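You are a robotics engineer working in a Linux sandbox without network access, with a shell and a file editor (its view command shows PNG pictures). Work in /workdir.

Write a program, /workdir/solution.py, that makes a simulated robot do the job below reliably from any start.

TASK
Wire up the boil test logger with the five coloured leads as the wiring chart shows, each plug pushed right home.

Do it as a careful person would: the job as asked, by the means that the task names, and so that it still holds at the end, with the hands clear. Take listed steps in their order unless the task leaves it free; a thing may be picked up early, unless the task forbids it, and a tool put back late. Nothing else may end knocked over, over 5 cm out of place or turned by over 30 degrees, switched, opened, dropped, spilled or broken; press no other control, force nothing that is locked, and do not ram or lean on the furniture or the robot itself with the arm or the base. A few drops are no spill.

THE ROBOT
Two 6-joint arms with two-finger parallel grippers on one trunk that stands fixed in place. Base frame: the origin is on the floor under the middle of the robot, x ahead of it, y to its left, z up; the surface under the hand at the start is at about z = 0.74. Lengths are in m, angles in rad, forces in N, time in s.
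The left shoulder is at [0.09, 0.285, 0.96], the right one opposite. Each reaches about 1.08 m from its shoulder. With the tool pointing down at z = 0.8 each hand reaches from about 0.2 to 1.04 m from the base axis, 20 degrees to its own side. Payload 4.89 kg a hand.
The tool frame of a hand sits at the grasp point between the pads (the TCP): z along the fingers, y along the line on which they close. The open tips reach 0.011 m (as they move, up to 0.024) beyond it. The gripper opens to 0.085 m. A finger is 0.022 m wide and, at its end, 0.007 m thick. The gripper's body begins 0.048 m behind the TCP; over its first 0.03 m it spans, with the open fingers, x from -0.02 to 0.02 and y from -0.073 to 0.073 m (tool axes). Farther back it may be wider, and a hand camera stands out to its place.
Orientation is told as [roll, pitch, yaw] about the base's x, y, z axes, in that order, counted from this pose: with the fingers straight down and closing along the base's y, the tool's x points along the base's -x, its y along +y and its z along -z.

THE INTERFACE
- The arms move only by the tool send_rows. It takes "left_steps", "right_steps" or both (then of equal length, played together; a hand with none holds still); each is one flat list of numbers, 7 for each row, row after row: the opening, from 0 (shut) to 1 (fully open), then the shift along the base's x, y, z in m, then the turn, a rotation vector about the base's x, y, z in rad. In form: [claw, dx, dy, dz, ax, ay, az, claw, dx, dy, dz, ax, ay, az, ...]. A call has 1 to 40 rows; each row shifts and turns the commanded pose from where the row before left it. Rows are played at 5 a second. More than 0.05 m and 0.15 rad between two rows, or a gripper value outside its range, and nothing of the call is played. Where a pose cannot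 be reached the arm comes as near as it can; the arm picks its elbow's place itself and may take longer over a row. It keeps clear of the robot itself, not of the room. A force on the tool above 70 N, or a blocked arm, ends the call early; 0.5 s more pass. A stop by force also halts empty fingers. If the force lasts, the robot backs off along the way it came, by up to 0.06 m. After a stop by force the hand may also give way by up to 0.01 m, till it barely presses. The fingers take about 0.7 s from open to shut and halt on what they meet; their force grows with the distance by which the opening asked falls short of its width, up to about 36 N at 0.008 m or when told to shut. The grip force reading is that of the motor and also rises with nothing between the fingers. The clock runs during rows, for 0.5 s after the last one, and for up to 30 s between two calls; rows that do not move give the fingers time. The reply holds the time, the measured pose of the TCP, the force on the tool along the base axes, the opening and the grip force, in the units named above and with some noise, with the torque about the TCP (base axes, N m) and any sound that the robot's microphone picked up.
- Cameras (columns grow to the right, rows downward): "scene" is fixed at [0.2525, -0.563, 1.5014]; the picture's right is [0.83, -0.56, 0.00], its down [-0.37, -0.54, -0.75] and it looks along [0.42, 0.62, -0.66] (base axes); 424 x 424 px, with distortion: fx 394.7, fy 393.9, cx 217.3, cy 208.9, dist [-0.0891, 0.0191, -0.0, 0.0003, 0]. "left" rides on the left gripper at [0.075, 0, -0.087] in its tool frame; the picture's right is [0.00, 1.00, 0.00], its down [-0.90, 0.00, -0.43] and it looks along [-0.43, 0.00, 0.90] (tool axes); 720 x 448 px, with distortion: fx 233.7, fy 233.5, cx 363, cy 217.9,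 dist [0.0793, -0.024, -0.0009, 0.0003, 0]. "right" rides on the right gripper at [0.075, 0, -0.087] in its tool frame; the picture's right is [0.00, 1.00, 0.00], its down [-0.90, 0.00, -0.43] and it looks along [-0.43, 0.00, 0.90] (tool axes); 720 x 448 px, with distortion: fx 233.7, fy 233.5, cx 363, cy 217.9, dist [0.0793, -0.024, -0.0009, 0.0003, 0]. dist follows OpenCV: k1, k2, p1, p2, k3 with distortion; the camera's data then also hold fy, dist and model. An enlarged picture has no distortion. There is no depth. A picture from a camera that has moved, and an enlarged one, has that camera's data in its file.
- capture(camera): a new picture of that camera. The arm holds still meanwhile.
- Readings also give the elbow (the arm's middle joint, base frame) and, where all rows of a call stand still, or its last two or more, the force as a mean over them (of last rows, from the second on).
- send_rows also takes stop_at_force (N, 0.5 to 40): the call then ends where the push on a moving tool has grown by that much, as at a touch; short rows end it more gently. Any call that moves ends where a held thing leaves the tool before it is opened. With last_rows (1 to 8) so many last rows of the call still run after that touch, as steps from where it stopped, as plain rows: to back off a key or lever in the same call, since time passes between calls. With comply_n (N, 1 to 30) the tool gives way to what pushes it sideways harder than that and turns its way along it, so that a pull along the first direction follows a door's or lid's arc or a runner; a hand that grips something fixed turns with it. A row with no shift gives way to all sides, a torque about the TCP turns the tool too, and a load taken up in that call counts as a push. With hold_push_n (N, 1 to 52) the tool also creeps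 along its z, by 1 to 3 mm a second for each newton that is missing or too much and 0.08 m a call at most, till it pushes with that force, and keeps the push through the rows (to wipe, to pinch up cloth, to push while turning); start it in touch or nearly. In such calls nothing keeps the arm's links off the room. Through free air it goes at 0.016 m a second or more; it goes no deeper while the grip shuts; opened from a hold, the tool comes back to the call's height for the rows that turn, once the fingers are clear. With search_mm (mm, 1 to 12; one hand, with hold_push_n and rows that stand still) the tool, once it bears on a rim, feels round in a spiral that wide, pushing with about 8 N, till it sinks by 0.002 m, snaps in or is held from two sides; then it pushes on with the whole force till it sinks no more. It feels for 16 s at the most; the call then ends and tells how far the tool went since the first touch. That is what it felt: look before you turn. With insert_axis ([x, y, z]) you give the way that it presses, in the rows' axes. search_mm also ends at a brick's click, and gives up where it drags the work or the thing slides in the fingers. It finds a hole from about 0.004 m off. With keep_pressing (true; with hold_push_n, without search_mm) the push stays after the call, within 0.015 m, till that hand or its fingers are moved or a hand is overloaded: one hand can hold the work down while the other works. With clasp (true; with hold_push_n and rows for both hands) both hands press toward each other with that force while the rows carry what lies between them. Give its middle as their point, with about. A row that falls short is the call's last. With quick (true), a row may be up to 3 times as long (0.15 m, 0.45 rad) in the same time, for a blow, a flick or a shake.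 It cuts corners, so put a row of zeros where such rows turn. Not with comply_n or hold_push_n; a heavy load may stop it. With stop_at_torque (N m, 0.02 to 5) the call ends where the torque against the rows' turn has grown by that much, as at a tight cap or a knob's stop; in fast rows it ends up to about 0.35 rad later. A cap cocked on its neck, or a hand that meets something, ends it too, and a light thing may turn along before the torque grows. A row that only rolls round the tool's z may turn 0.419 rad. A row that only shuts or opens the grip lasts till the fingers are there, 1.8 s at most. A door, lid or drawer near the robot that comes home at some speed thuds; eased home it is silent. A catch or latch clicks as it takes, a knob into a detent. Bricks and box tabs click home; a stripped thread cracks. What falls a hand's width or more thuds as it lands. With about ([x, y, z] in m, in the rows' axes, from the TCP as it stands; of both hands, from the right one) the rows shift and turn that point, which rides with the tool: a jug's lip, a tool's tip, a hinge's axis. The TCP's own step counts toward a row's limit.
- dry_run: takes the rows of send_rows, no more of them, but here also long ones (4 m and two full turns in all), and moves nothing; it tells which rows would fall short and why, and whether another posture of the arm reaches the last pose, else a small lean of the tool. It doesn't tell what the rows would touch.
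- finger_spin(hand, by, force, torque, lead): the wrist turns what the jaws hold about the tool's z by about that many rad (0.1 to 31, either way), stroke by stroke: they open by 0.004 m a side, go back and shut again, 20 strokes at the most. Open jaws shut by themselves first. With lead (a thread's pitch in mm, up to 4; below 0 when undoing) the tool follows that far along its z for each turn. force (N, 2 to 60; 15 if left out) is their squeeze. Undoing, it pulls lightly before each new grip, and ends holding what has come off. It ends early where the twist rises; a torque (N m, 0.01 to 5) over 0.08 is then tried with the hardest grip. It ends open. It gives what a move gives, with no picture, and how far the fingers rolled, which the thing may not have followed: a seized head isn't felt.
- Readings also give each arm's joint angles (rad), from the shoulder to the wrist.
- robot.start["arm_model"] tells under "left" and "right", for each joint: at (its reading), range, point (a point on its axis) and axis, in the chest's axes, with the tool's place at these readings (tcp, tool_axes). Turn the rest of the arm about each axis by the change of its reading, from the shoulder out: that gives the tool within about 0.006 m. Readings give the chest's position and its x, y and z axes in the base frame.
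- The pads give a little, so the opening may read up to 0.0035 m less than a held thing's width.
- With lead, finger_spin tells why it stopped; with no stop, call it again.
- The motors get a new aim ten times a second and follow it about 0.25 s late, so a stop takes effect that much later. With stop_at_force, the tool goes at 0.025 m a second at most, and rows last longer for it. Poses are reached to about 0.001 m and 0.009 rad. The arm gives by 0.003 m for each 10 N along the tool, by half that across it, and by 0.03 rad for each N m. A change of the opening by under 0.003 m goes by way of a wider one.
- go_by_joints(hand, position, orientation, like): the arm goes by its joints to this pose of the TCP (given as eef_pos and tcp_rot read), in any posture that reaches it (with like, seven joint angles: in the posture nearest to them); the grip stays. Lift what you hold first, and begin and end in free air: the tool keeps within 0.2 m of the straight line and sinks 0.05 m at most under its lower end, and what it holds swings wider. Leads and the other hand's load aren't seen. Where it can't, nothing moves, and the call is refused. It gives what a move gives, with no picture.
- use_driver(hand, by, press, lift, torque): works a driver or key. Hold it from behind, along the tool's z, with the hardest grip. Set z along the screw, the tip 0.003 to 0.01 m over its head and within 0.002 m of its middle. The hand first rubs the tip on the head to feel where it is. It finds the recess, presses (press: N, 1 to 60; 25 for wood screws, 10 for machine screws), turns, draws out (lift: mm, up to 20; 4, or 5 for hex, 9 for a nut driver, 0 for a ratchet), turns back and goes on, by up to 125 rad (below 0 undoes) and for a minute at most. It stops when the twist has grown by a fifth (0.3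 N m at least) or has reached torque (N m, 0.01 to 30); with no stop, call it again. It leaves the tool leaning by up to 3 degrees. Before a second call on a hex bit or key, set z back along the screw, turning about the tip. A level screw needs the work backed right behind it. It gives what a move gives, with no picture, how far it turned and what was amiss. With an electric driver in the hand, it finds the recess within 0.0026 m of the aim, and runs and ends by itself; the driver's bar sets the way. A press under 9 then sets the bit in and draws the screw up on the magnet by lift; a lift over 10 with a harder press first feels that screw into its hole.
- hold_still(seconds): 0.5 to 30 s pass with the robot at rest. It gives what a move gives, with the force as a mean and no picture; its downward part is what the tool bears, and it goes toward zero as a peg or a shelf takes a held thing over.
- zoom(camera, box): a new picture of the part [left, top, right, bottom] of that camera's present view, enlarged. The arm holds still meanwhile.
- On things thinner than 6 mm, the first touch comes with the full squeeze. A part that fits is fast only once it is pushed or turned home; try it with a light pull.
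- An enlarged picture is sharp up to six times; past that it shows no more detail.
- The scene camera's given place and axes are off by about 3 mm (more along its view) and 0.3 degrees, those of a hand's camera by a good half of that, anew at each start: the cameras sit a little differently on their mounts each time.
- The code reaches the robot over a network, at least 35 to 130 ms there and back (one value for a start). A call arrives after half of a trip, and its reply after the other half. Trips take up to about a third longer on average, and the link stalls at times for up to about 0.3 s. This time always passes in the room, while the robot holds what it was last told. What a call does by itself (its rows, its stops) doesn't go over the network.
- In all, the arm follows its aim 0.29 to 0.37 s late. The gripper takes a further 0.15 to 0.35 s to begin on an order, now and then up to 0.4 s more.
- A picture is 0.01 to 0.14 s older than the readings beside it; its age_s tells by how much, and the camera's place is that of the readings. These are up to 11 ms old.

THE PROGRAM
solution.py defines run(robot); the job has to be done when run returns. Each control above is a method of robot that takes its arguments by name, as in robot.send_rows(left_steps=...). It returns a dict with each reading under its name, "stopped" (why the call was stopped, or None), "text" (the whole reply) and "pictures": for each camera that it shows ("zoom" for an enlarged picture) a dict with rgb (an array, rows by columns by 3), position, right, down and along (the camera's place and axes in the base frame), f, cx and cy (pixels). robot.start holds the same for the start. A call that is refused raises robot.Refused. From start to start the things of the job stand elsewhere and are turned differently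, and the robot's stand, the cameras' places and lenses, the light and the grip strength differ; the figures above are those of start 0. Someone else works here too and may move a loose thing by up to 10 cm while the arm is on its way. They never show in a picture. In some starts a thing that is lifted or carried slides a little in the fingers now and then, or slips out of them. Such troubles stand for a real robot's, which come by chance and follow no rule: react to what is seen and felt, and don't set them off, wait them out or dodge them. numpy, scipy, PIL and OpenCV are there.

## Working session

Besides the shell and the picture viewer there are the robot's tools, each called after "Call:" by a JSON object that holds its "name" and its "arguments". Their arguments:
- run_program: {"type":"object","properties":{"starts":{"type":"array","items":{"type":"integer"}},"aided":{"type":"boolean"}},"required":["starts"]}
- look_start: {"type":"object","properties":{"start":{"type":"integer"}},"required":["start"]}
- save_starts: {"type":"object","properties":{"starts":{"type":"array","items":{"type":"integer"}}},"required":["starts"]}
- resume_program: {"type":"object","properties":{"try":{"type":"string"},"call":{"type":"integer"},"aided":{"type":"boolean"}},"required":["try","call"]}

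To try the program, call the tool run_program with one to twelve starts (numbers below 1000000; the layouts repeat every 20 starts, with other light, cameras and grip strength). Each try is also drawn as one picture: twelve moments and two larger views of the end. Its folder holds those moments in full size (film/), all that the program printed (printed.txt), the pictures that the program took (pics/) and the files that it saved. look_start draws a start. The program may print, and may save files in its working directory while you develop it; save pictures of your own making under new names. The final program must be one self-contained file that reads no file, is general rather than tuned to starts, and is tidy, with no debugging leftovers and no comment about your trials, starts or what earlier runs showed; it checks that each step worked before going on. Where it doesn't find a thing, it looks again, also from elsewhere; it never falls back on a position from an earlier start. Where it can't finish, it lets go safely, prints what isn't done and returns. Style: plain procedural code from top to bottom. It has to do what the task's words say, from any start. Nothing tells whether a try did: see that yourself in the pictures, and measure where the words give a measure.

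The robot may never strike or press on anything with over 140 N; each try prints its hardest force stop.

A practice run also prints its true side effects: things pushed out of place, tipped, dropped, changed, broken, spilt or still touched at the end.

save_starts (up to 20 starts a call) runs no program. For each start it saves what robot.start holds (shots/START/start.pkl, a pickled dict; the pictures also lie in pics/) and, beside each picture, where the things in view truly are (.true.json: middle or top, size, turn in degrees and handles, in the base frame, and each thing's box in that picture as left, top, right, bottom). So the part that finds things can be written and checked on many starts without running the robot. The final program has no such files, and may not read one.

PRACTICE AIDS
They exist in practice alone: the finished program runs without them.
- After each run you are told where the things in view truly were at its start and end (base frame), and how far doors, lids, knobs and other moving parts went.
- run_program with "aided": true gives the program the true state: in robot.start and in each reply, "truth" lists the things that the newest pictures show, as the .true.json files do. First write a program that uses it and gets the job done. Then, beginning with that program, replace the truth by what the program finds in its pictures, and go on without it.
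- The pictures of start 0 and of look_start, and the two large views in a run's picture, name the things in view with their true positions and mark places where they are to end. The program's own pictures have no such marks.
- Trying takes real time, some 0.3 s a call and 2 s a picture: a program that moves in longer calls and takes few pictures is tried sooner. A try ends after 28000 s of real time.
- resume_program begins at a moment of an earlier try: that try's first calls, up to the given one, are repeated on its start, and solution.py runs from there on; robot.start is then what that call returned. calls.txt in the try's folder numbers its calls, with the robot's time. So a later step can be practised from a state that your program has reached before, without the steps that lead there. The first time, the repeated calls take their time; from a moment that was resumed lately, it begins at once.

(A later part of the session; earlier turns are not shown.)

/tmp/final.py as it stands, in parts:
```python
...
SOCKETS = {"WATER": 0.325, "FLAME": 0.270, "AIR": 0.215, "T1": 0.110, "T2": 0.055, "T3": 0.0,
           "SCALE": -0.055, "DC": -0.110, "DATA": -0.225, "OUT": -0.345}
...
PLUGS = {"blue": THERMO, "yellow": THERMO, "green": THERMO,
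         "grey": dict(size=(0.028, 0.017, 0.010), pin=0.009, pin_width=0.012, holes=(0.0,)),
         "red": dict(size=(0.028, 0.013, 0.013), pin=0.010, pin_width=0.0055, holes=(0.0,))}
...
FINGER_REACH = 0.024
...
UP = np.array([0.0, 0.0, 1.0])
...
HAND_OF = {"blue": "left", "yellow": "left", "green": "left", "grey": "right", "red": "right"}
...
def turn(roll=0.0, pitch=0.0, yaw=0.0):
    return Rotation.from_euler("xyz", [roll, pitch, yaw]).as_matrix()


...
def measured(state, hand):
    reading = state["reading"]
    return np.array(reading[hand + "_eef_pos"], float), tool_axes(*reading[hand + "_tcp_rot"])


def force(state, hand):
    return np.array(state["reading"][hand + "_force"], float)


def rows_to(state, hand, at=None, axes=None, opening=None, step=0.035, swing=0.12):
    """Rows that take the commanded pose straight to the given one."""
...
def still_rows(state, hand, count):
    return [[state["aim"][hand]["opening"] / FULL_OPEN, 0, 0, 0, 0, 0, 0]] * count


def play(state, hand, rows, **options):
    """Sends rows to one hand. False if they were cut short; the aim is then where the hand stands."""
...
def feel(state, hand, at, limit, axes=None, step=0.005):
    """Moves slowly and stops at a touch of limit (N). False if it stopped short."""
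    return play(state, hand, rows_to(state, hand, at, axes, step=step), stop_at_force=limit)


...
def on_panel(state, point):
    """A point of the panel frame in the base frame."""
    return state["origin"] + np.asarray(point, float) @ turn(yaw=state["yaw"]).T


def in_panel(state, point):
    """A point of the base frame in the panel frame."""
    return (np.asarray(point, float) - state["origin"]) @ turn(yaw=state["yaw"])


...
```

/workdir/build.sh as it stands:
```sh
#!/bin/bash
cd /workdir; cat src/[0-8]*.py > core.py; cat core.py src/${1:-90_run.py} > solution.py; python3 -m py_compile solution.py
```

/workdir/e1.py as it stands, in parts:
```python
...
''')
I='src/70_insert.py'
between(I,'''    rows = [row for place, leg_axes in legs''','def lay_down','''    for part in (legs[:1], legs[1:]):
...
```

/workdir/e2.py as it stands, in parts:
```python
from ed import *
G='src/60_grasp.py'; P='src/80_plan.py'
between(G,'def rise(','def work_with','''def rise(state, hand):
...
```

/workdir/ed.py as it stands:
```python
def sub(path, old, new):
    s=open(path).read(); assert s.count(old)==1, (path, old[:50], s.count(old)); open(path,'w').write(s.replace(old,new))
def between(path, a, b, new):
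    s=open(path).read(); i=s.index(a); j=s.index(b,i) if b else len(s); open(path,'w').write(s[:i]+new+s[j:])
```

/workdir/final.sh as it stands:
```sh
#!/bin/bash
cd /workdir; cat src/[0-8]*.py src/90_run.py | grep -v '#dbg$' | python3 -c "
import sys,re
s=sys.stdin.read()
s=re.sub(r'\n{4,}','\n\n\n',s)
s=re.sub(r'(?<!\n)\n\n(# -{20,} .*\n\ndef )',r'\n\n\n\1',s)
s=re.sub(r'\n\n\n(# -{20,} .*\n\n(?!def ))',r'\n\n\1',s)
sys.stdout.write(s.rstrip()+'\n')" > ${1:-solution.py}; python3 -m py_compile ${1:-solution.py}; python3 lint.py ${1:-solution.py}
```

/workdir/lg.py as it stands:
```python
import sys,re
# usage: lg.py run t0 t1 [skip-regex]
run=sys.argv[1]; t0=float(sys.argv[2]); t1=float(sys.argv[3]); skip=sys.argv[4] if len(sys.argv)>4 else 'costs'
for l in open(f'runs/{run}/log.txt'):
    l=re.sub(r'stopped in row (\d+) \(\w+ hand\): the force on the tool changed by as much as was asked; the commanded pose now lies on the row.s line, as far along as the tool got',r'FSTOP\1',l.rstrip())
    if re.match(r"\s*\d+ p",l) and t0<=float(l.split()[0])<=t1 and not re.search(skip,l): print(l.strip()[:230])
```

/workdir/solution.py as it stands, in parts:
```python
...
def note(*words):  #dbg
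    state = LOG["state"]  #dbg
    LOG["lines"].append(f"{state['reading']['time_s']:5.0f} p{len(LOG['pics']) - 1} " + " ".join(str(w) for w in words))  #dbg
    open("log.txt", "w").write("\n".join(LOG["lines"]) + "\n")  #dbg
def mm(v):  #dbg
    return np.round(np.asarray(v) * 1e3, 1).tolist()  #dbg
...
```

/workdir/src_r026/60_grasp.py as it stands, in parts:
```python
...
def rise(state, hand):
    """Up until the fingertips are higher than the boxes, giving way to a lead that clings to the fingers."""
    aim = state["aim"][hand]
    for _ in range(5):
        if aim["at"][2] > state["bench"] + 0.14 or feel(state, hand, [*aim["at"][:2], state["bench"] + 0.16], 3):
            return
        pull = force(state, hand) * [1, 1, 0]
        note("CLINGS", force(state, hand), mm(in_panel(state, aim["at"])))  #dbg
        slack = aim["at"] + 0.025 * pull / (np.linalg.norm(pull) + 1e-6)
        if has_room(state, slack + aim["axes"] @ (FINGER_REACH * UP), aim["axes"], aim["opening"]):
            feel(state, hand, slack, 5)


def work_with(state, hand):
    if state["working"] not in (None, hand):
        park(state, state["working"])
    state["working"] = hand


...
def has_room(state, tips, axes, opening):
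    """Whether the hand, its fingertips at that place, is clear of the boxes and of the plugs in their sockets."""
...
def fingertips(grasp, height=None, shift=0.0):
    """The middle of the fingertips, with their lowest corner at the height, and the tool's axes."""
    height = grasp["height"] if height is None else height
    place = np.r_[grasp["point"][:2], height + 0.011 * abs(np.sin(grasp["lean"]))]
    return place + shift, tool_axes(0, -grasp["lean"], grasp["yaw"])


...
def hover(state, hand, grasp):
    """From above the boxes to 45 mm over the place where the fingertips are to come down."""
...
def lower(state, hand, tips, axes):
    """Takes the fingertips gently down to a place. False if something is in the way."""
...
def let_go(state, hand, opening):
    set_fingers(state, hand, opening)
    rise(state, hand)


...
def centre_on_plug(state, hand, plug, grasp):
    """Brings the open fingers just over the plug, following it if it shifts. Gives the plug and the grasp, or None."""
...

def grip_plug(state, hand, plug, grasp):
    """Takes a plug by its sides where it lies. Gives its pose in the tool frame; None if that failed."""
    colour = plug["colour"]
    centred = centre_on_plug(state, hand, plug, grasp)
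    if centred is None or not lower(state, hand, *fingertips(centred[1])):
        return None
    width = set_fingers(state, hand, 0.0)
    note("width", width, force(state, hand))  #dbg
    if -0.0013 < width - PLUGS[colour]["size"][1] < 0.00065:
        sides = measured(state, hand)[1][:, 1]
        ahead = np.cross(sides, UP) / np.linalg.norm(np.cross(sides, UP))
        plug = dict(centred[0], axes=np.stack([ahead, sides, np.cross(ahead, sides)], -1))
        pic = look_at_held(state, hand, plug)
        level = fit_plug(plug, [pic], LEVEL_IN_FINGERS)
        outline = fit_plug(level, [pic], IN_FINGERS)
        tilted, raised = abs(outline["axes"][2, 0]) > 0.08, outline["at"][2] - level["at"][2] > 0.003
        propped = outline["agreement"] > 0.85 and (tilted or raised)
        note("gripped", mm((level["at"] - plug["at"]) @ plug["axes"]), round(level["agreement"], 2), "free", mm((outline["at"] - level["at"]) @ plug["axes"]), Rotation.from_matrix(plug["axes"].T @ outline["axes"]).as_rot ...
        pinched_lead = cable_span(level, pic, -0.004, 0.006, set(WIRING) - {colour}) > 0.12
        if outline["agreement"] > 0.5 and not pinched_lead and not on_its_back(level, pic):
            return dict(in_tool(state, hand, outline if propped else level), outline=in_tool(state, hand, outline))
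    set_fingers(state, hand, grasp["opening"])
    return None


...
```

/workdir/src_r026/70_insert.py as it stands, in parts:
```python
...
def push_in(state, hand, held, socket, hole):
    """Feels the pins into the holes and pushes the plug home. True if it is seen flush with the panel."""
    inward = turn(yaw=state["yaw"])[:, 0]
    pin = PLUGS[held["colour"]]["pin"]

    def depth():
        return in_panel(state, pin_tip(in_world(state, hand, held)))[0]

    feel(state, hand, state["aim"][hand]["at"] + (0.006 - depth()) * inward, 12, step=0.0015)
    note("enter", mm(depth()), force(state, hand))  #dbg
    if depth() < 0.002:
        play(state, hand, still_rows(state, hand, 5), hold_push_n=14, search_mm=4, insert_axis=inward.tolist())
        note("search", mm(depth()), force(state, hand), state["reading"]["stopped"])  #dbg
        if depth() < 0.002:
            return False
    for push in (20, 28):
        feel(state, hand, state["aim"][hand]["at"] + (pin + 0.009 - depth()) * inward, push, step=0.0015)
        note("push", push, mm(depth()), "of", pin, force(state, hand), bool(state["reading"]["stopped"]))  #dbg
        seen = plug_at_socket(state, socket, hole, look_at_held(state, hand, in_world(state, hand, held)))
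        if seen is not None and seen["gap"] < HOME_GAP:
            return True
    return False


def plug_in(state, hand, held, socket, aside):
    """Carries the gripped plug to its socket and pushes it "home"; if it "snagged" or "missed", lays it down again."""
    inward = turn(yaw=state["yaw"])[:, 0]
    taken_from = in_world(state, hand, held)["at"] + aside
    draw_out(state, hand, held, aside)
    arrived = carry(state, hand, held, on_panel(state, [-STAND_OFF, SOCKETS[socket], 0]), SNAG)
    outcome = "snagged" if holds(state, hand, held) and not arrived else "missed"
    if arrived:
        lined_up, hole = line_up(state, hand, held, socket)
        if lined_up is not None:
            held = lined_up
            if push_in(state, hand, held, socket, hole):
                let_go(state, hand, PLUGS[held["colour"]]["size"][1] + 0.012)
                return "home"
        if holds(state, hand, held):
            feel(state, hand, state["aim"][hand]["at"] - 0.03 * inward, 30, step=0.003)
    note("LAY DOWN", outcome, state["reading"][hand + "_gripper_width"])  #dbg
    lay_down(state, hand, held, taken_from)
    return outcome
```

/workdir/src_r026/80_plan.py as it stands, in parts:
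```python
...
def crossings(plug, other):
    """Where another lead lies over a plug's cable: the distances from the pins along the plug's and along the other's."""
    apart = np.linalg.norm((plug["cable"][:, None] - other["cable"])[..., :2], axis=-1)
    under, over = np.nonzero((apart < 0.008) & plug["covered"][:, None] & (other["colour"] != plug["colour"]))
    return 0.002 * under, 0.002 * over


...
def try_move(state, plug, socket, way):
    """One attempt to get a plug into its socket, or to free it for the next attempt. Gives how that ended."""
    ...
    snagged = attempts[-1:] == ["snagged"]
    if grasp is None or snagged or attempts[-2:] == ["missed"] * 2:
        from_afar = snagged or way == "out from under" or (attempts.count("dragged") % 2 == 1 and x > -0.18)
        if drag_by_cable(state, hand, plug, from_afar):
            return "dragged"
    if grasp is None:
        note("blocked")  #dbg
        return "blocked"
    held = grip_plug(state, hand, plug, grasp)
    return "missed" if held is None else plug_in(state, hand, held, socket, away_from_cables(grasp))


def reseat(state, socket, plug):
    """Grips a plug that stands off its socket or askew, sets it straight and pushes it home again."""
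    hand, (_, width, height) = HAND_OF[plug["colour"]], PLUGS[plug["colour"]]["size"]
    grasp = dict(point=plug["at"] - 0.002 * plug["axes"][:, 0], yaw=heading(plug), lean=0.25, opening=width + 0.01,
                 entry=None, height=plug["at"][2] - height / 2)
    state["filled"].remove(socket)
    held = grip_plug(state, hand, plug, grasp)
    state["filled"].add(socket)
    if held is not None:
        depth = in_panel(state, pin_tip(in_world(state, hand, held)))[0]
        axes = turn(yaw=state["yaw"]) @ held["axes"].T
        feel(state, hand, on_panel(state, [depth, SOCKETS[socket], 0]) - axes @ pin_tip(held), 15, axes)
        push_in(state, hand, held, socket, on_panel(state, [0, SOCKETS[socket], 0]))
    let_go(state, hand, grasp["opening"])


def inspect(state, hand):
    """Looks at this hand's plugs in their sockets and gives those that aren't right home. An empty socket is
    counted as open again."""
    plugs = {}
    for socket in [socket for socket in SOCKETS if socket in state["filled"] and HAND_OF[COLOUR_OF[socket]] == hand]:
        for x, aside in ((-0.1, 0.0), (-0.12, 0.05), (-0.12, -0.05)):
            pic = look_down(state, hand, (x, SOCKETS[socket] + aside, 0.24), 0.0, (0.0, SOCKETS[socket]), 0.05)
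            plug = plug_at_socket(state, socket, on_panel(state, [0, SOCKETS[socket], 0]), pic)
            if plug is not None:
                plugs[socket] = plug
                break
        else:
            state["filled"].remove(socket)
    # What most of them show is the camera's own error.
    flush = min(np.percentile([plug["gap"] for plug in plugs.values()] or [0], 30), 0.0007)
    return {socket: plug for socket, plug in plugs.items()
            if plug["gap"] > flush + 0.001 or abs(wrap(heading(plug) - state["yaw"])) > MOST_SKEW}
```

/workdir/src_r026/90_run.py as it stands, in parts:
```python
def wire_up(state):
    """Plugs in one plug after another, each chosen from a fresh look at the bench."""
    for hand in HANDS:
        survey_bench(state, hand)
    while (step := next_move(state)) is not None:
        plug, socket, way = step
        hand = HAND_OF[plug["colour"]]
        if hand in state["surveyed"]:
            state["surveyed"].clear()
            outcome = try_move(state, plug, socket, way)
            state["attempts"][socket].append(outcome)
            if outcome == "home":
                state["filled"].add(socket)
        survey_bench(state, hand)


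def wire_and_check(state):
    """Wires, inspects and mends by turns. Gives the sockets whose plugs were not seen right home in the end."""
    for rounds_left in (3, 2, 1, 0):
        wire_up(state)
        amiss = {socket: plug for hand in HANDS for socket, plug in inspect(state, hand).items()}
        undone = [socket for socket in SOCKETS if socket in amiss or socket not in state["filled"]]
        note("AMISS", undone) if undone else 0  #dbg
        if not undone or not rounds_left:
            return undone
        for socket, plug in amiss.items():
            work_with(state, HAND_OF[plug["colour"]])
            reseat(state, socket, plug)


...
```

View /workdir/v/a.png

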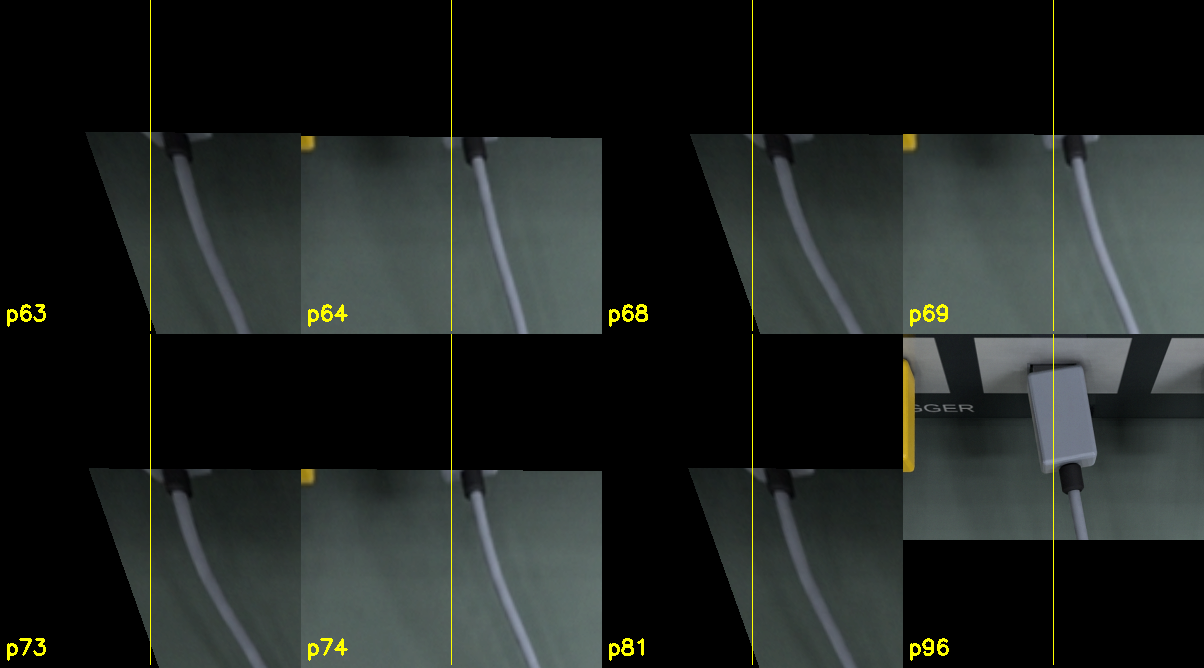

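```bash
cd /workdir && python3 - <<'E'
from ed import *
sub('src/60_grasp.py','''        pull = force(state, hand) * [1, 1, 0]
        note("CLINGS", force(state, hand), mm(in_panel(state, aim["at"])))  #dbg
        slack = aim["at"] + 0.025 * pull / (np.linalg.norm(pull) + 1e-6)
        if has_room(state, slack + aim["axes"] @ (FINGER_REACH * UP), aim["axes"], aim["opening"]):
            feel(state, hand, slack, 5)
''','''        play(state, hand, still_rows(state, hand, 4))
        pull = force(state, hand) * [1, 1, 0]
        note("CLINGS", force(state, hand), mm(in_panel(state, aim["at"])))  #dbg
        if np.linalg.norm(pull) > 0.8:
            slack = aim["at"] + 0.025 * pull / np.linalg.norm(pull)
            way = np.linspace(aim["at"], slack, 5)[1:] + aim["axes"] @ (FINGER_REACH * UP)
            if all(has_room(state, tips, aim["axes"], aim["opening"]) for tips in way):
                feel(state, hand, slack, 5)
''')
sub('src/60_grasp.py','''def grip_plug(state, hand, plug, grasp):
    """Takes a plug by its sides where it lies. Gives its pose in the tool frame; None if that failed."""
    colour = plug["colour"]
    centred = centre_on_plug(state, hand, plug, grasp)
    if centred is None or not lower(state, hand, *fingertips(centred[1])):
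        return None
''','''def grip_plug(state, hand, plug, grasp):
    """From just over it, takes a plug by its sides. Gives its pose in the tool frame; None if that failed."""
    colour = plug["colour"]
    if not lower(state, hand, *fingertips(grasp)):
        return None
''')
sub('src/60_grasp.py','''plug = dict(centred[0], axes=''','''plug = dict(plug, axes=''')
sub('src/80_plan.py','''    held = grip_plug(state, hand, plug, grasp)
    return "missed" if held is None else plug_in(''','''    centred = centre_on_plug(state, hand, plug, grasp)
    held = None if centred is None else grip_plug(state, hand, *centred)
    return "missed" if held is None else plug_in(''')
between('src/80_plan.py','def reseat(','def inspect(','''def reseat(state, socket, plug):
    """Grips a plug that stands off its socket or askew, which sets it straight, and pushes it home again."""
    hand, (_, width, height) = HAND_OF[plug["colour"]], PLUGS[plug["colour"]]["size"]
    axes = turn(yaw=state["yaw"])
    straight = dict(plug, at=on_panel(state, [in_panel(state, plug["at"])[0], SOCKETS[socket], 0]), axes=axes)
    grasp = dict(point=straight["at"] - 0.004 * axes[:, 0], yaw=state["yaw"], lean=0.25, opening=width + 0.016,
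                 entry=None, height=straight["at"][2] - height / 2)
    work_with(state, hand)
    held = grip_plug(state, hand, straight, grasp) if hover(state, hand, grasp) else None
    if held is not None:
        push_in(state, hand, held, socket, on_panel(state, [0, SOCKETS[socket], 0]))
    let_go(state, hand, grasp["opening"])


''')
sub('src/90_run.py','''            work_with(state, HAND_OF[plug["colour"]])
''','')
sub('src/70_insert.py','''        note("push", push, mm(depth()), "of", pin, force(state, hand), bool(state["reading"]["stopped"]))  #dbg
''','''        note("push", push, mm(depth()), "of", pin, force(state, hand), bool(state["reading"]["stopped"]))  #dbg
        # The arm has given under the push; it must not spring forward when the fingers open.
        given = (state["aim"][hand]["at"] - measured(state, hand)[0]) @ inward
        if given > 0.0005:
            play(state, hand, rows_to(state, hand, state["aim"][hand]["at"] - given * inward) + still_rows(state, hand, 2))
            note("eased", mm(given), mm(depth()), force(state, hand))  #dbg
''')
sub('src/70_insert.py','''            play(state, hand, rows_to(state, hand, state["aim"][hand]["at"] - given * inward) + still_rows(state, hand, 2))
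''','''            eased = state["aim"][hand]["at"] - given * inward
            play(state, hand, rows_to(state, hand, eased) + still_rows(state, hand, 2))
''')
sub('src/70_insert.py','''            if push_in(state, hand, held, socket, hole):
''','''            if push_in(state, hand, held, socket, hole):
                state["filled"].add(socket)
''')
sub('src/90_run.py' if 'outcome == "home"' in open('src/90_run.py').read() else 'src/80_plan.py','''            outcome = try_move(state, plug, socket, way)
            state["attempts"][socket].append(outcome)
            if outcome == "home":
                state["filled"].add(socket)
''','''            state["attempts"][socket].append(try_move(state, plug, socket, way))
''')
sub('src/80_plan.py','''    """Where another lead lies over a plug's cable: the distances from the pins along the plug's and along the other's."""''','''    """Where another lead lies over a plug's cable: the distances from the pins along each of the two cables."""''')
E
./final.sh /tmp/final.py; awk '$2>853 && $2<857' runs/026_start222/calls.txt; python3 mkresume.py 026_start222 95 right; tail -1 solution.py
```

```text
unused top: set()
1372 lines; over 120: []
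439 853.7 s send_rows
440 854.7 s send_rows
RESUME = {'origin': [0.7893364660989981, 0.03159029441835051, 0.7801658933723977], 'yaw': -0.0005352450782473624, 'filled': ['AIR', 'DATA', 'DC', 'FLAME', 'OUT', 'SCALE', 'T1', 'T2', 'T3', 'WATER'], 'working': 'right', 'left': [0.5, 1.0, 5.1, 1.3, 1.8, -0.7], 'right': [1.1, 2.0, 2.1, -1.0, 2.7, 2.6]}
```

Call:
{"name": "resume_program", "arguments": {"try": "026_start222", "call": 439}}

```text
start 222: the program ran to its end; ended at 957 s after 67 calls; force stops 0; side effects: none; picture: runs/027_start222/film.png
truly, at the start (base frame, m): green lead middle [0.618, 0.374, 0.743]; green plug middle [0.736, 0.336, 0.746], turned -122.0 degrees; green plug middle [0.704, 0.285, 0.746], turned -122.0 degrees; blue lead middle [0.625, 0.097, 0.743]; blue plug middle [0.706, 0.19, 0.746], turned -55.0 degrees; blue plug middle [0.74, 0.141, 0.746], turned -55.0 degrees; yellow lead middle [0.619, -0.026, 0.744]; yellow plug middle [0.73, 0.024, 0.746], turned -79.0 degrees; yellow plug middle [0.741, -0.035, 0.746], turned -79.0 degrees; grey lead middle [0.562, -0.111, 0.744]; grey plug middle [0.661, -0.037, 0.745], turned -64.0 degrees; grey plug middle [0.68, -0.095, 0.745], turned -64.0 degrees; red lead middle [0.503, -0.193, 0.743]; red plug middle [0.612, -0.204, 0.746], turned -118.0 degrees; red plug middle [0.613, -0.263, 0.746], turned -109.0 degrees
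truly, at the end (base frame, m): green lead middle [0.665, 0.166, 0.758]; green plug middle [0.778, 0.245, 0.78], turned -90.0 degrees; green plug middle [0.778, 0.085, 0.78], turned -90.0 degrees; blue lead middle [0.672, 0.244, 0.759]; blue plug middle [0.778, 0.355, 0.78], turned -90.0 degrees; blue plug middle [0.778, 0.14, 0.78], turned -90.0 degrees; yellow lead middle [0.681, 0.161, 0.765]; yellow plug middle [0.778, 0.3, 0.78], turned -90.0 degrees; yellow plug middle [0.778, 0.03, 0.78], turned -90.0 degrees; grey lead middle [0.672, -0.124, 0.761]; grey plug middle [0.776, -0.025, 0.78], turned -90.0 degrees; grey plug middle [0.776, -0.195, 0.781], turned -90.0 degrees; red lead middle [0.699, -0.213, 0.765]; red plug middle [0.777, -0.08, 0.78], turned -90.0 degrees; red plug middle [0.777, -0.315, 0.78], turned -90.0 degrees
[] {}
```

```bash
cd /workdir && python3 lg.py 027_start222 880 925 'costs' | cut -c1-170; ./final.sh /tmp/final.py; python3 lg.py 026_start226 0 9000 'costs|holes|trimmed|enter|in hand|down|push|survey|carry' | grep -n -A14 "MOVE SCALE" | cut -c1-170 | head -50
```

```text
883 p6 gap SCALE 0.9 skew 8.6 0.78
886 p7 gap DC -1.3 skew 0.3 1.0
888 p8 gap DATA -1.4 skew 0.3 1.0
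890 p9 gap OUT -1.3 skew 0.1 1.0
890 p9 AMISS ['SCALE']
902 p9 down [-0.7, -0.2, 0.5] [ 0.3 -0.2 -0.5]
904 p9 width 0.0174 [-0.2 -2.2  0.8]
904 p10 gripped [0.3, 1.2, 0.0] 0.91 free [0.3, -0.0, -1.4] -0.13 0.85 PROPPED
906 p10 enter 8.6 [ 6.3 -1.4  0.8]
908 p10 push 20 10.5 of 0.009 [-15.3  -5.    4.1] False
909 p10 eased 6.0 10.4 [-0.4 -4.   1.1]
909 p11 gap SCALE -0.7 skew -0.2 0.82
917 p11 survey left []
917 p11 survey right []
unused top: set()
1372 lines; over 120: []
48:510 p58 MOVE SCALE [-98.4, 61.7, -35.0] 14 0.81 in
49-510 p58 grasp 0.15 0.002 crowded [12.0, -18.0, 0.0]
50-515 p59 hover 0 [0.8, 0.8, 0.0] -0.008 0.6
51-526 p60 hover 1 [-2.9, 5.9, -0.0] 0.014 0.27
52-544 p63 MOVE DC [-73.2, -238.4, -33.5] 9 0.9 in
53-544 p63 grasp 0.25 0.002  None
54-549 p64 hover 0 [-0.3, 0.8, 0.1] 0.001 1.0
55-558 p64 width 0.0128 [-0.7  0.2  0.4]
56-558 p65 gripped [-0.2, 0.2, -0.0] 0.97 free [-0.6, -0.0, 0.6] 0.026 0.9
57-584 p67 gap DC -0.5 skew -0.1 0.8
58-600 p70 MOVE DATA [-177.4, -115.8, -34.9] -25 0.92 in
59-600 p70 grasp 0.25 0.002  None
60-605 p71 hover 0 [-0.2, -0.4, 0.0] -0.012 0.99
61-613 p71 width 0.0174 [-0.3  0.   1.1]
62-613 p72 gripped [-0.1, -0.4, -0.0] 0.92 free [1.6, 0.1, -1.4] -0.016 0.94
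--
66:655 p77 MOVE SCALE [-108.6, 84.3, -35.0] 25 0.84 in
67-655 p77 grasp 0.15 0.002 crowded [15.0, 15.0, 0.0]
68-661 p78 hover 0 [-0.2, 1.0, -0.0] -0.022 0.87
69-672 p79 hover 1 [-1.6, -2.2, -0.0] 0.74 0.59
70-687 p81 off [-8.9, -12.2, 5.0] [ 0.005 -0.021  0.003] [0.793 0.108 0.896]
71-688 p81 off [-9.0, -12.4, 4.6] [ 0.005 -0.02   0.003] [0.793 0.108 0.896]
72:688 p82 MOVE SCALE [-113.0, 76.2, -35.0] 70 0.78 in
73-688 p82 grasp 0.15 0.002 crowded [18.0, 0.0, 0.0]
74-691 p83 drag near 0 0.0 [-12.8, -11.9, 0.0] [-63.2, -27.5, 0.0] -1.29 [0, 0]
75-706 p84 cable offset 68 2.0
76-719 p84 pinched 0.0067
77:748 p87 MOVE SCALE [-156.0, 28.6, -34.9] 55 1.0 in
78-748 p87 grasp 0.25 0.002  None
79-754 p88 hover 0 [-0.3, 1.4, 0.0] 0.009 1.0
80-764 p88 width 0.0166 [-0.3 -0.3  1. ]
81-764 p89 gripped [-0.1, 0.9, -0.0] 0.78 free [1.7, 0.0, -1.3] -0.004 0.85
82-790 p92 gap SCALE 0.2 skew 1.1 0.68
83-806 p93 gap WATER -0.3 skew 0.2 1.0
84-808 p94 gap FLAME -0.4 skew 0.4 1.0
85-810 p95 gap AIR -0.5 skew 0.3 1.0
86-812 p96 gap T1 -0.4 skew 0.1 1.0
87-814 p97 gap T2 -0.6 skew 0.2 1.0
88-815 p98 gap T3 -0.2 skew 0.1 1.0
89-824 p99 gap SCALE -0.8 skew 0.9 0.98
90-826 p100 gap DC -1.0 skew 0.4 1.0
91-828 p101 gap DATA -0.6 skew -0.1 1.0
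```

```bash
cd /workdir && ./build.sh && cp -r src src_r028 && grep -c RESUME solution.py; grep -n "DROPS =" solution.py
```

```text
0
81:DROPS = 0.0  #dbg
```

Call:
{"name": "run_program", "arguments": {"starts": [223,227,228,232,234,236,238,239,242,244,246,249]}}

```text
start 223: the program ran to its end; ended at 713 s after 388 calls; force stops 0; side effects: none; picture: runs/028_start223/film.png
truly, at the start (base frame, m): green lead middle [0.525, 0.361, 0.743]; green plug middle [0.649, 0.369, 0.746], turned -100.0 degrees; green plug middle [0.638, 0.31, 0.746], turned -100.0 degrees; blue lead middle [0.501, 0.179, 0.743]; blue plug middle [0.602, 0.25, 0.746], turned -69.0 degrees; blue plug middle [0.624, 0.193, 0.746], turned -69.0 degrees; yellow lead middle [0.562, 0.057, 0.743]; yellow plug middle [0.674, 0.109, 0.746], turned -79.0 degrees; yellow plug middle [0.685, 0.05, 0.746], turned -79.0 degrees; grey lead middle [0.577, -0.09, 0.742]; grey plug middle [0.677, -0.103, 0.745], turned -88.0 degrees; grey plug middle [0.679, -0.163, 0.745], turned -88.0 degrees; red lead middle [0.467, -0.175, 0.743]; red plug middle [0.574, -0.118, 0.746], turned -76.0 degrees; red plug middle [0.588, -0.176, 0.746], turned -76.0 degrees
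truly, at the end (base frame, m): green lead middle [0.623, 0.245, 0.761]; green plug middle [0.728, 0.295, 0.78], turned -90.0 degrees; green plug middle [0.728, 0.135, 0.78], turned -90.0 degrees; blue lead middle [0.624, 0.285, 0.76]; blue plug middle [0.728, 0.19, 0.78], turned -90.0 degrees; yellow lead middle [0.632, 0.215, 0.765]; yellow plug middle [0.728, 0.35, 0.78], turned -90.0 degrees; yellow plug middle [0.728, 0.08, 0.78], turned -90.0 degrees; grey lead middle [0.625, -0.038, 0.76]; grey plug middle [0.726, 0.025, 0.78], turned -90.0 degrees; grey plug middle [0.726, -0.145, 0.78], turned -90.0 degrees; red lead middle [0.626, -0.148, 0.76]; red plug middle [0.727, -0.03, 0.78], turned -90.0 degrees; red plug middle [0.727, -0.265, 0.78], turned -90.0 degrees
{}

start 227: the program ran to its end; ended at 802 s after 436 calls; force stops 0; side effects: none; picture: runs/028_start227/film.png
truly, at the start (base frame, m): green lead middle [0.709, 0.399, 0.743]; green plug middle [0.831, 0.378, 0.746], turned -114.0 degrees; green plug middle [0.807, 0.323, 0.746], turned -114.0 degrees; blue lead middle [0.682, 0.225, 0.743]; blue plug middle [0.805, 0.234, 0.746], turned -100.0 degrees; blue plug middle [0.795, 0.175, 0.746], turned -100.0 degrees; yellow lead middle [0.714, 0.109, 0.743]; yellow plug middle [0.837, 0.125, 0.746], turned -96.0 degrees; yellow plug middle [0.83, 0.065, 0.746], turned -96.0 degrees; grey lead middle [0.67, 0.014, 0.742]; grey plug middle [0.792, 0.016, 0.745], turned -103.0 degrees; grey plug middle [0.778, -0.042, 0.745], turned -103.0 degrees; red lead middle [0.705, -0.172, 0.743]; red plug middle [0.812, -0.117, 0.746], turned -77.0 degrees; red plug middle [0.826, -0.175, 0.746], turned -77.0 degrees
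truly, at the end (base frame, m): green lead middle [0.766, 0.218, 0.758]; green plug middle [0.878, 0.295, 0.78], turned -90.0 degrees; green plug middle [0.878, 0.135, 0.78], turned -90.0 degrees; blue lead middle [0.773, 0.294, 0.76]; blue plug middle [0.878, 0.405, 0.78], turned -90.0 degrees; blue plug middle [0.878, 0.19, 0.78], turned -90.0 degrees; yellow lead middle [0.782, 0.214, 0.765]; yellow plug middle [0.878, 0.35, 0.78], turned -90.0 degrees; yellow plug middle [0.878, 0.08, 0.78], turned -90.0 degrees; grey lead middle [0.767, -0.059, 0.761]; grey plug middle [0.876, 0.025, 0.78], turned -90.0 degrees; grey plug middle [0.876, -0.145, 0.78], turned -90.0 degrees; red lead middle [0.776, -0.148, 0.76]; red plug middle [0.877, -0.03, 0.78], turned -90.0 degrees; red plug middle [0.877, -0.265, 0.78], turned -90.0 degrees
{'FLAME': 'dh'}

start 228: the program ran to its end; ended at 747 s after 404 calls; force stops 0; side effects: none; picture: runs/028_start228/film.png
truly, at the start (base frame, m): green lead middle [0.525, 0.421, 0.743]; green plug middle [0.64, 0.374, 0.746], turned -126.0 degrees; green plug middle [0.604, 0.326, 0.746], turned -126.0 degrees; blue lead middle [0.57, 0.275, 0.743]; blue plug middle [0.691, 0.299, 0.746], turned -93.0 degrees; blue plug middle [0.688, 0.24, 0.746], turned -93.0 degrees; yellow lead middle [0.563, 0.132, 0.743]; yellow plug middle [0.686, 0.126, 0.746], turned -107.0 degrees; yellow plug middle [0.669, 0.069, 0.746], turned -107.0 degrees; grey lead middle [0.629, -0.069, 0.742]; grey plug middle [0.75, -0.077, 0.745], turned -108.0 degrees; grey plug middle [0.731, -0.134, 0.745], turned -108.0 degrees; red lead middle [0.472, -0.135, 0.743]; red plug middle [0.592, -0.117, 0.746], turned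 -96.0 degrees; red plug middle [0.586, -0.176, 0.746], turned -96.0 degrees; spool of solder middle [0.89, 0.55, 0.754], turned -138.0 degrees
truly, at the end (base frame, m): green lead middle [0.665, 0.216, 0.759]; green plug middle [0.778, 0.295, 0.78], turned -90.0 degrees; green plug middle [0.778, 0.135, 0.78], turned -90.0 degrees; blue lead middle [0.672, 0.296, 0.76]; blue plug middle [0.778, 0.405, 0.78], turned -90.0 degrees; blue plug middle [0.778, 0.19, 0.78], turned -90.0 degrees; yellow lead middle [0.682, 0.214, 0.765]; yellow plug middle [0.778, 0.35, 0.78], turned -90.0 degrees; yellow plug middle [0.778, 0.08, 0.78], turned -90.0 degrees; grey lead middle [0.667, -0.058, 0.759]; grey plug middle [0.776, 0.025, 0.78], turned -90.0 degrees; grey plug middle [0.776, -0.145, 0.78], turned -90.0 degrees; red lead middle [0.676, -0.149, 0.76]; red plug middle [0.777, -0.03, 0.78], turned -90.0 degrees; red plug middle [0.777, -0.265, 0.78], turned -90.0 degrees
{}

start 232: the program ran to its end; ended at 711 s after 369 calls; force stops 0; side effects: none; picture: runs/028_start232/film.png
truly, at the start (base frame, m): green lead middle [0.609, 0.321, 0.743]; green plug middle [0.72, 0.375, 0.746], turned -78.0 degrees; green plug middle [0.732, 0.316, 0.746], turned -78.0 degrees; blue lead middle [0.579, 0.165, 0.743]; blue plug middle [0.677, 0.24, 0.746], turned -67.0 degrees; blue plug middle [0.701, 0.185, 0.746], turned -67.0 degrees; yellow lead middle [0.54, 0.018, 0.743]; yellow plug middle [0.653, 0.068, 0.746], turned -80.0 degrees; yellow plug middle [0.663, 0.009, 0.746], turned -80.0 degrees; grey lead middle [0.611, -0.102, 0.742]; grey plug middle [0.707, -0.064, 0.745], turned -59.0 degrees; grey plug middle [0.737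, -0.116, 0.745], turned -59.0 degrees; red lead middle [0.476, -0.137, 0.743]; red plug middle [0.597, -0.134, 0.746], turned -103.0 degrees; red plug middle [0.583, -0.192, 0.746], turned -103.0 degrees
truly, at the end (base frame, m): green lead middle [0.667, 0.205, 0.76]; green plug middle [0.778, 0.295, 0.78], turned -90.0 degrees; green plug middle [0.778, 0.135, 0.78], turned -90.0 degrees; blue lead middle [0.673, 0.289, 0.761]; blue plug middle [0.778, 0.405, 0.78], turned -90.0 degrees; blue plug middle [0.778, 0.19, 0.78], turned -90.0 degrees; yellow lead middle [0.683, 0.22, 0.763]; yellow plug middle [0.778, 0.35, 0.78], turned -90.0 degrees; yellow plug middle [0.778, 0.08, 0.78], turned -90.0 degrees; grey lead middle [0.673, -0.037, 0.76]; grey plug middle [0.776, 0.025, 0.78], turned -90.0 degrees; grey plug middle [0.777, -0.145, 0.78], turned -90.0 degrees; red lead middle [0.676, -0.149, 0.761]; red plug middle [0.777, -0.03, 0.78], turned -90.0 degrees; red plug middle [0.777, -0.265, 0.78], turned -90.0 degrees
{}

start 234: the program ran to its end; ended at 729 s after 386 calls; force stops 0; side effects: none; picture: runs/028_start234/film.png
truly, at the start (base frame, m): green lead middle [0.598, 0.319, 0.743]; green plug middle [0.71, 0.369, 0.746], turned -80.0 degrees; green plug middle [0.721, 0.31, 0.746], turned -80.0 degrees; blue lead middle [0.557, 0.088, 0.743]; blue plug middle [0.633, 0.185, 0.746], turned -52.0 degrees; blue plug middle [0.67, 0.138, 0.746], turned -52.0 degrees; yellow lead middle [0.566, -0.022, 0.743]; yellow plug middle [0.68, 0.027, 0.746], turned -81.0 degrees; yellow plug middle [0.69, -0.032, 0.746], turned -81.0 degrees; grey lead middle [0.615, -0.18, 0.742]; grey plug middle [0.704, -0.098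, 0.745], turned -61.0 degrees; grey plug middle [0.732, -0.151, 0.745], turned -64.0 degrees; red lead middle [0.615, -0.242, 0.744]; red plug middle [0.736, -0.261, 0.746], turned -108.0 degrees; red plug middle [0.71, -0.314, 0.746], turned -111.0 degrees
truly, at the end (base frame, m): green lead middle [0.666, 0.169, 0.758]; green plug middle [0.778, 0.245, 0.78], turned -90.0 degrees; green plug middle [0.778, 0.085, 0.78], turned -90.0 degrees; blue lead middle [0.672, 0.246, 0.76]; blue plug middle [0.778, 0.355, 0.78], turned -90.0 degrees; blue plug middle [0.778, 0.14, 0.78], turned -90.0 degrees; yellow lead middle [0.682, 0.166, 0.765]; yellow plug middle [0.778, 0.3, 0.78], turned -90.0 degrees; yellow plug middle [0.778, 0.03, 0.78], turned -90.0 degrees; grey lead middle [0.667, -0.111, 0.759]; grey plug middle [0.777, -0.025, 0.78], turned -90.0 degrees; grey plug middle [0.776, -0.195, 0.78], turned -90.0 degrees; red lead middle [0.676, -0.198, 0.761]; red plug middle [0.777, -0.08, 0.78], turned -90.0 degrees; red plug middle [0.777, -0.315, 0.78], turned -90.0 degrees
{}

start 236: the program ran to its end; ended at 788 s after 415 calls; force stops 0; side effects: none; picture: runs/028_start236/film.png
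truly, at the start (base frame, m): green lead middle [0.585, 0.238, 0.743]; green plug middle [0.667, 0.331, 0.746], turned -55.0 degrees; green plug middle [0.701, 0.282, 0.746], turned -55.0 degrees; blue lead middle [0.525, 0.126, 0.743]; blue plug middle [0.631, 0.19, 0.746], turned -73.0 degrees; blue plug middle [0.649, 0.132, 0.746], turned -73.0 degrees; yellow lead middle [0.608, 0.053, 0.743]; yellow plug middle [0.731, 0.056, 0.746], turned -102.0 degrees; yellow plug middle [0.718, -0.002, 0.746], turned -102.0 degrees; grey lead middle [0.583, -0.106, 0.742]; grey plug middle [0.697, -0.065, 0.745], turned -84.0 degrees; grey plug middle [0.703, -0.124, 0.745], turned -84.0 degrees; red lead middle [0.562, -0.294, 0.743]; red plug middle [0.669, -0.237, 0.746], turned -77.0 degrees; red plug middle [0.683, -0.296, 0.746], turned -77.0 degrees
truly, at the end (base frame, m): green lead middle [0.665, 0.165, 0.759]; green plug middle [0.778, 0.245, 0.78], turned -90.0 degrees; green plug middle [0.778, 0.085, 0.78], turned -90.0 degrees; blue lead middle [0.673, 0.244, 0.759]; blue plug middle [0.778, 0.355, 0.78], turned -90.0 degrees; blue plug middle [0.778, 0.14, 0.78], turned -90.0 degrees; yellow lead middle [0.682, 0.165, 0.763]; yellow plug middle [0.778, 0.3, 0.78], turned -90.0 degrees; yellow plug middle [0.778, 0.03, 0.78], turned -90.0 degrees; grey lead middle [0.667, -0.11, 0.759]; grey plug middle [0.776, -0.025, 0.78], turned -90.0 degrees; grey plug middle [0.776, -0.195, 0.78], turned -90.0 degrees; red lead middle [0.676, -0.198, 0.76]; red plug middle [0.777, -0.08, 0.78], turned -90.0 degrees; red plug middle [0.777, -0.315, 0.78], turned -90.0 degrees
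{'FLAME': 'dh'}

start 238: the program ran to its end; ended at 788 s after 432 calls; force stops 0; side effects: none; picture: runs/028_start238/film.png
truly, at the start (base frame, m): green lead middle [0.724, 0.35, 0.743]; green plug middle [0.84, 0.391, 0.746], turned -85.0 degrees; green plug middle [0.846, 0.331, 0.746], turned -85.0 degrees; blue lead middle [0.708, 0.184, 0.743]; blue plug middle [0.813, 0.25, 0.746], turned -72.0 degrees; blue plug middle [0.831, 0.193, 0.746], turned -72.0 degrees; yellow lead middle [0.659, 0.019, 0.743]; yellow plug middle [0.776, 0.059, 0.746], turned -85.0 degrees; yellow plug middle [0.781, -0.001, 0.746], turned -85.0 degrees; grey lead middle [0.749, -0.117, 0.742]; grey plug middle [0.869, -0.132, 0.745], turned -112.0 degrees; grey plug middle [0.847, -0.188, 0.745], turned -112.0 degrees; red lead middle [0.739, -0.346, 0.743]; red plug middle [0.824, -0.259, 0.746], turned -59.0 degrees; red plug middle [0.855, -0.31, 0.746], turned -59.0 degrees
truly, at the end (base frame, m): green lead middle [0.766, 0.161, 0.759]; green plug middle [0.878, 0.245, 0.78], turned -90.0 degrees; green plug middle [0.878, 0.085, 0.78], turned -90.0 degrees; blue lead middle [0.772, 0.245, 0.759]; blue plug middle [0.878, 0.355, 0.78], turned -90.0 degrees; blue plug middle [0.878, 0.14, 0.78], turned -90.0 degrees; yellow lead middle [0.782, 0.164, 0.765]; yellow plug middle [0.878, 0.3, 0.78], turned -90.0 degrees; yellow plug middle [0.878, 0.03, 0.78], turned -90.0 degrees; grey lead middle [0.767, -0.11, 0.759]; grey plug middle [0.876, -0.025, 0.78], turned -90.0 degrees; grey plug middle [0.876, -0.195, 0.78], turned -90.0 degrees; red lead middle [0.776, -0.198, 0.76]; red plug middle [0.876, -0.08, 0.779], turned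 -90.0 degrees; red plug middle [0.877, -0.315, 0.78], turned -90.0 degrees
{'SCALE': 'dh'}

start 239: the program ran to its end; ended at 1112 s after 624 calls; force stops 0; side effects: none; picture: runs/028_start239/film.png
truly, at the start (base frame, m): green lead middle [0.532, 0.394, 0.743]; green plug middle [0.655, 0.384, 0.746], turned -109.0 degrees; green plug middle [0.636, 0.327, 0.746], turned -109.0 degrees; blue lead middle [0.483, 0.177, 0.743]; blue plug middle [0.605, 0.159, 0.746], turned -112.0 degrees; blue plug middle [0.582, 0.104, 0.746], turned -112.0 degrees; yellow lead middle [0.539, 0.07, 0.743]; yellow plug middle [0.661, 0.095, 0.746], turned -78.0 degrees; yellow plug middle [0.656, 0.041, 0.746], turned -91.0 degrees; grey lead middle [0.5, -0.023, 0.742]; grey plug middle [0.617, -0.035, 0.745], turned -106.0 degrees; grey plug middle [0.602, -0.091, 0.745], turned -112.0 degrees; red lead middle [0.512, -0.258, 0.743]; red plug middle [0.625, -0.214, 0.746], turned -83.0 degrees; red plug middle [0.632, -0.274, 0.746], turned -83.0 degrees
truly, at the end (base frame, m): green lead middle [0.616, 0.168, 0.76]; green plug middle [0.728, 0.245, 0.78], turned -90.0 degrees; green plug middle [0.728, 0.085, 0.78], turned -90.0 degrees; blue lead middle [0.629, 0.233, 0.755]; blue plug middle [0.727, 0.354, 0.78], turned -87.0 degrees; blue plug middle [0.728, 0.14, 0.78], turned -90.0 degrees; yellow lead middle [0.637, 0.162, 0.761]; yellow plug middle [0.728, 0.3, 0.78], turned -90.0 degrees; yellow plug middle [0.728, 0.03, 0.78], turned -90.0 degrees; grey lead middle [0.617, -0.108, 0.76]; grey plug middle [0.727, -0.025, 0.78], turned -90.0 degrees; grey plug middle [0.726, -0.195, 0.78], turned -90.0 degrees; red lead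 middle [0.626, -0.198, 0.761]; red plug middle [0.727, -0.08, 0.78], turned -90.0 degrees; red plug middle [0.727, -0.315, 0.78], turned -90.0 degrees
{'AIR': 'dddddddh'}

start 242: the program ran to its end; ended at 863 s after 461 calls; force stops 0; side effects: none; picture: runs/028_start242/film.png
truly, at the start (base frame, m): green lead middle [0.618, 0.374, 0.743]; green plug middle [0.736, 0.336, 0.746], turned -122.0 degrees; green plug middle [0.704, 0.285, 0.746], turned -122.0 degrees; blue lead middle [0.625, 0.097, 0.743]; blue plug middle [0.706, 0.19, 0.746], turned -55.0 degrees; blue plug middle [0.74, 0.141, 0.746], turned -55.0 degrees; yellow lead middle [0.619, -0.026, 0.744]; yellow plug middle [0.73, 0.024, 0.746], turned -79.0 degrees; yellow plug middle [0.741, -0.035, 0.746], turned -79.0 degrees; grey lead middle [0.562, -0.111, 0.744]; grey plug middle [0.661, -0.037, 0.745], turned -64.0 degrees; grey plug middle [0.68, -0.095, 0.745], turned -64.0 degrees; red lead middle [0.503, -0.193, 0.743]; red plug middle [0.612, -0.204, 0.746], turned -118.0 degrees; red plug middle [0.613, -0.263, 0.746], turned -109.0 degrees
truly, at the end (base frame, m): green lead middle [0.666, 0.166, 0.758]; green plug middle [0.778, 0.245, 0.78], turned -90.0 degrees; green plug middle [0.778, 0.085, 0.78], turned -90.0 degrees; blue lead middle [0.672, 0.244, 0.76]; blue plug middle [0.778, 0.355, 0.78], turned -90.0 degrees; blue plug middle [0.778, 0.14, 0.78], turned -90.0 degrees; yellow lead middle [0.68, 0.164, 0.765]; yellow plug middle [0.778, 0.3, 0.78], turned -90.0 degrees; yellow plug middle [0.778, 0.03, 0.78], turned -90.0 degrees; grey lead middle [0.672, -0.124, 0.761]; grey plug middle [0.776, -0.025, 0.78], turned -90.0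 degrees; grey plug middle [0.777, -0.195, 0.78], turned -90.0 degrees; red lead middle [0.699, -0.213, 0.765]; red plug middle [0.777, -0.08, 0.78], turned -90.0 degrees; red plug middle [0.777, -0.315, 0.78], turned -90.0 degrees
{'DC': 'ddh'}

start 244: the program ran to its end; ended at 703 s after 381 calls; force stops 0; side effects: none; picture: runs/028_start244/film.png
truly, at the start (base frame, m): green lead middle [0.621, 0.367, 0.743]; green plug middle [0.736, 0.414, 0.746], turned -82.0 degrees; green plug middle [0.744, 0.354, 0.746], turned -82.0 degrees; blue lead middle [0.601, 0.167, 0.744]; blue plug middle [0.685, 0.256, 0.746], turned -59.0 degrees; blue plug middle [0.719, 0.206, 0.746], turned -59.0 degrees; yellow lead middle [0.59, 0.129, 0.743]; yellow plug middle [0.713, 0.137, 0.747], turned -96.0 degrees; yellow plug middle [0.702, 0.079, 0.746], turned -99.0 degrees; grey lead middle [0.59, -0.134, 0.742]; grey plug middle [0.685, -0.059, 0.745], turned -66.0 degrees; grey plug middle [0.709, -0.114, 0.745], turned -66.0 degrees; red lead middle [0.606, -0.269, 0.743]; red plug middle [0.717, -0.221, 0.746], turned -81.0 degrees; red plug middle [0.727, -0.28, 0.746], turned -81.0 degrees
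truly, at the end (base frame, m): green lead middle [0.666, 0.17, 0.759]; green plug middle [0.778, 0.245, 0.78], turned -90.0 degrees; green plug middle [0.778, 0.085, 0.78], turned -90.0 degrees; blue lead middle [0.677, 0.237, 0.757]; blue plug middle [0.778, 0.355, 0.78], turned -90.0 degrees; blue plug middle [0.778, 0.14, 0.78], turned -90.0 degrees; yellow lead middle [0.683, 0.163, 0.761]; yellow plug middle [0.778, 0.3, 0.78], turned -90.0 degrees; yellow plug middle [0.778, 0.03, 0.78], turned -90.0 degrees; grey lead middle [0.667, -0.108, 0.76]; grey plug middle [0.777, -0.025, 0.78], turned -90.0 degrees; grey plug middle [0.777, -0.195, 0.78], turned -90.0 degrees; red lead middle [0.676, -0.198, 0.761]; red plug middle [0.777, -0.08, 0.78], turned -90.0 degrees; red plug middle [0.777, -0.315, 0.78], turned -90.0 degrees
{}

start 246: the program ran to its end; ended at 1177 s after 650 calls; force stops 0; side effects: none; picture: runs/028_start246/film.png
truly, at the start (base frame, m): green lead middle [0.608, 0.37, 0.743]; green plug middle [0.73, 0.353, 0.746], turned -112.0 degrees; green plug middle [0.708, 0.298, 0.746], turned -112.0 degrees; blue lead middle [0.642, 0.15, 0.743]; blue plug middle [0.746, 0.217, 0.746], turned -71.0 degrees; blue plug middle [0.765, 0.16, 0.746], turned -71.0 degrees; yellow lead middle [0.677, -0.023, 0.743]; yellow plug middle [0.797, 0.006, 0.746], turned -91.0 degrees; yellow plug middle [0.797, -0.054, 0.746], turned -90.0 degrees; grey lead middle [0.56, -0.012, 0.743]; grey plug middle [0.674, -0.032, 0.745], turned -114.0 degrees; grey plug middle [0.662, -0.086, 0.745], turned -113.0 degrees; red lead middle [0.655, -0.256, 0.743]; red plug middle [0.767, -0.208, 0.746], turned -81.0 degrees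; red plug middle [0.776, -0.267, 0.746], turned -81.0 degrees
truly, at the end (base frame, m): green lead middle [0.728, 0.135, 0.765]; green plug middle [0.828, 0.245, 0.78], turned -90.0 degrees; green plug middle [0.828, 0.086, 0.78], turned -90.0 degrees; blue lead middle [0.722, 0.246, 0.759]; blue plug middle [0.828, 0.355, 0.78], turned -90.0 degrees; blue plug middle [0.828, 0.14, 0.78], turned -90.0 degrees; yellow lead middle [0.733, 0.159, 0.761]; yellow plug middle [0.828, 0.3, 0.78], turned -90.0 degrees; yellow plug middle [0.828, 0.03, 0.78], turned -90.0 degrees; grey lead middle [0.718, -0.115, 0.76]; grey plug middle [0.827, -0.025, 0.78], turned -90.0 degrees; grey plug middle [0.827, -0.195, 0.78], turned -90.0 degrees; red lead middle [0.726, -0.198, 0.76]; red plug middle [0.827, -0.08, 0.78], turned -90.0 degrees; red plug middle [0.827, -0.315, 0.78], turned -90.0 degrees
{'SCALE': 'mmdsdmmdh'}

start 249: the program ran to its end; ended at 888 s after 500 calls; force stops 0; side effects: none; picture: runs/028_start249/film.png
truly, at the start (base frame, m): green lead middle [0.564, 0.418, 0.743]; green plug middle [0.684, 0.39, 0.746], turned -117.0 degrees; green plug middle [0.657, 0.337, 0.746], turned -117.0 degrees; blue lead middle [0.455, 0.129, 0.744]; blue plug middle [0.566, 0.185, 0.746], turned -76.0 degrees; blue plug middle [0.578, 0.127, 0.746], turned -79.0 degrees; yellow lead middle [0.562, 0.075, 0.743]; yellow plug middle [0.685, 0.09, 0.746], turned -97.0 degrees; yellow plug middle [0.678, 0.03, 0.746], turned -97.0 degrees; grey lead middle [0.535, -0.161, 0.743]; grey plug middle [0.629, -0.083, 0.745], turned -68.0 degrees; grey plug middle [0.654, -0.138, 0.745], turned -66.0 degrees; red lead middle [0.462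, -0.193, 0.744]; red plug middle [0.579, -0.149, 0.746], turned -82.0 degrees; red plug middle [0.578, -0.203, 0.747], turned -88.0 degrees; spool of solder middle [0.84, 0.5, 0.754], turned -138.0 degrees
truly, at the end (base frame, m): green lead middle [0.615, 0.167, 0.759]; green plug middle [0.728, 0.245, 0.78], turned -90.0 degrees; green plug middle [0.728, 0.085, 0.78], turned -90.0 degrees; blue lead middle [0.622, 0.247, 0.759]; blue plug middle [0.728, 0.355, 0.78], turned -90.0 degrees; blue plug middle [0.728, 0.14, 0.78], turned -90.0 degrees; yellow lead middle [0.632, 0.165, 0.762]; yellow plug middle [0.728, 0.3, 0.78], turned -90.0 degrees; yellow plug middle [0.728, 0.03, 0.78], turned -90.0 degrees; grey lead middle [0.628, -0.128, 0.755]; grey plug middle [0.726, -0.024, 0.78], turned -91.0 degrees; grey plug middle [0.726, -0.195, 0.78], turned -90.0 degrees; red lead middle [0.626, -0.19, 0.762]; red plug middle [0.727, -0.08, 0.78], turned -90.0 degrees; red plug middle [0.727, -0.315, 0.779], turned -91.0 degrees; spool of solder middle [0.84, 0.5, 0.754], turned -138.0 degrees
{'FLAME': 'dh', 'DC': 'dh'}
```

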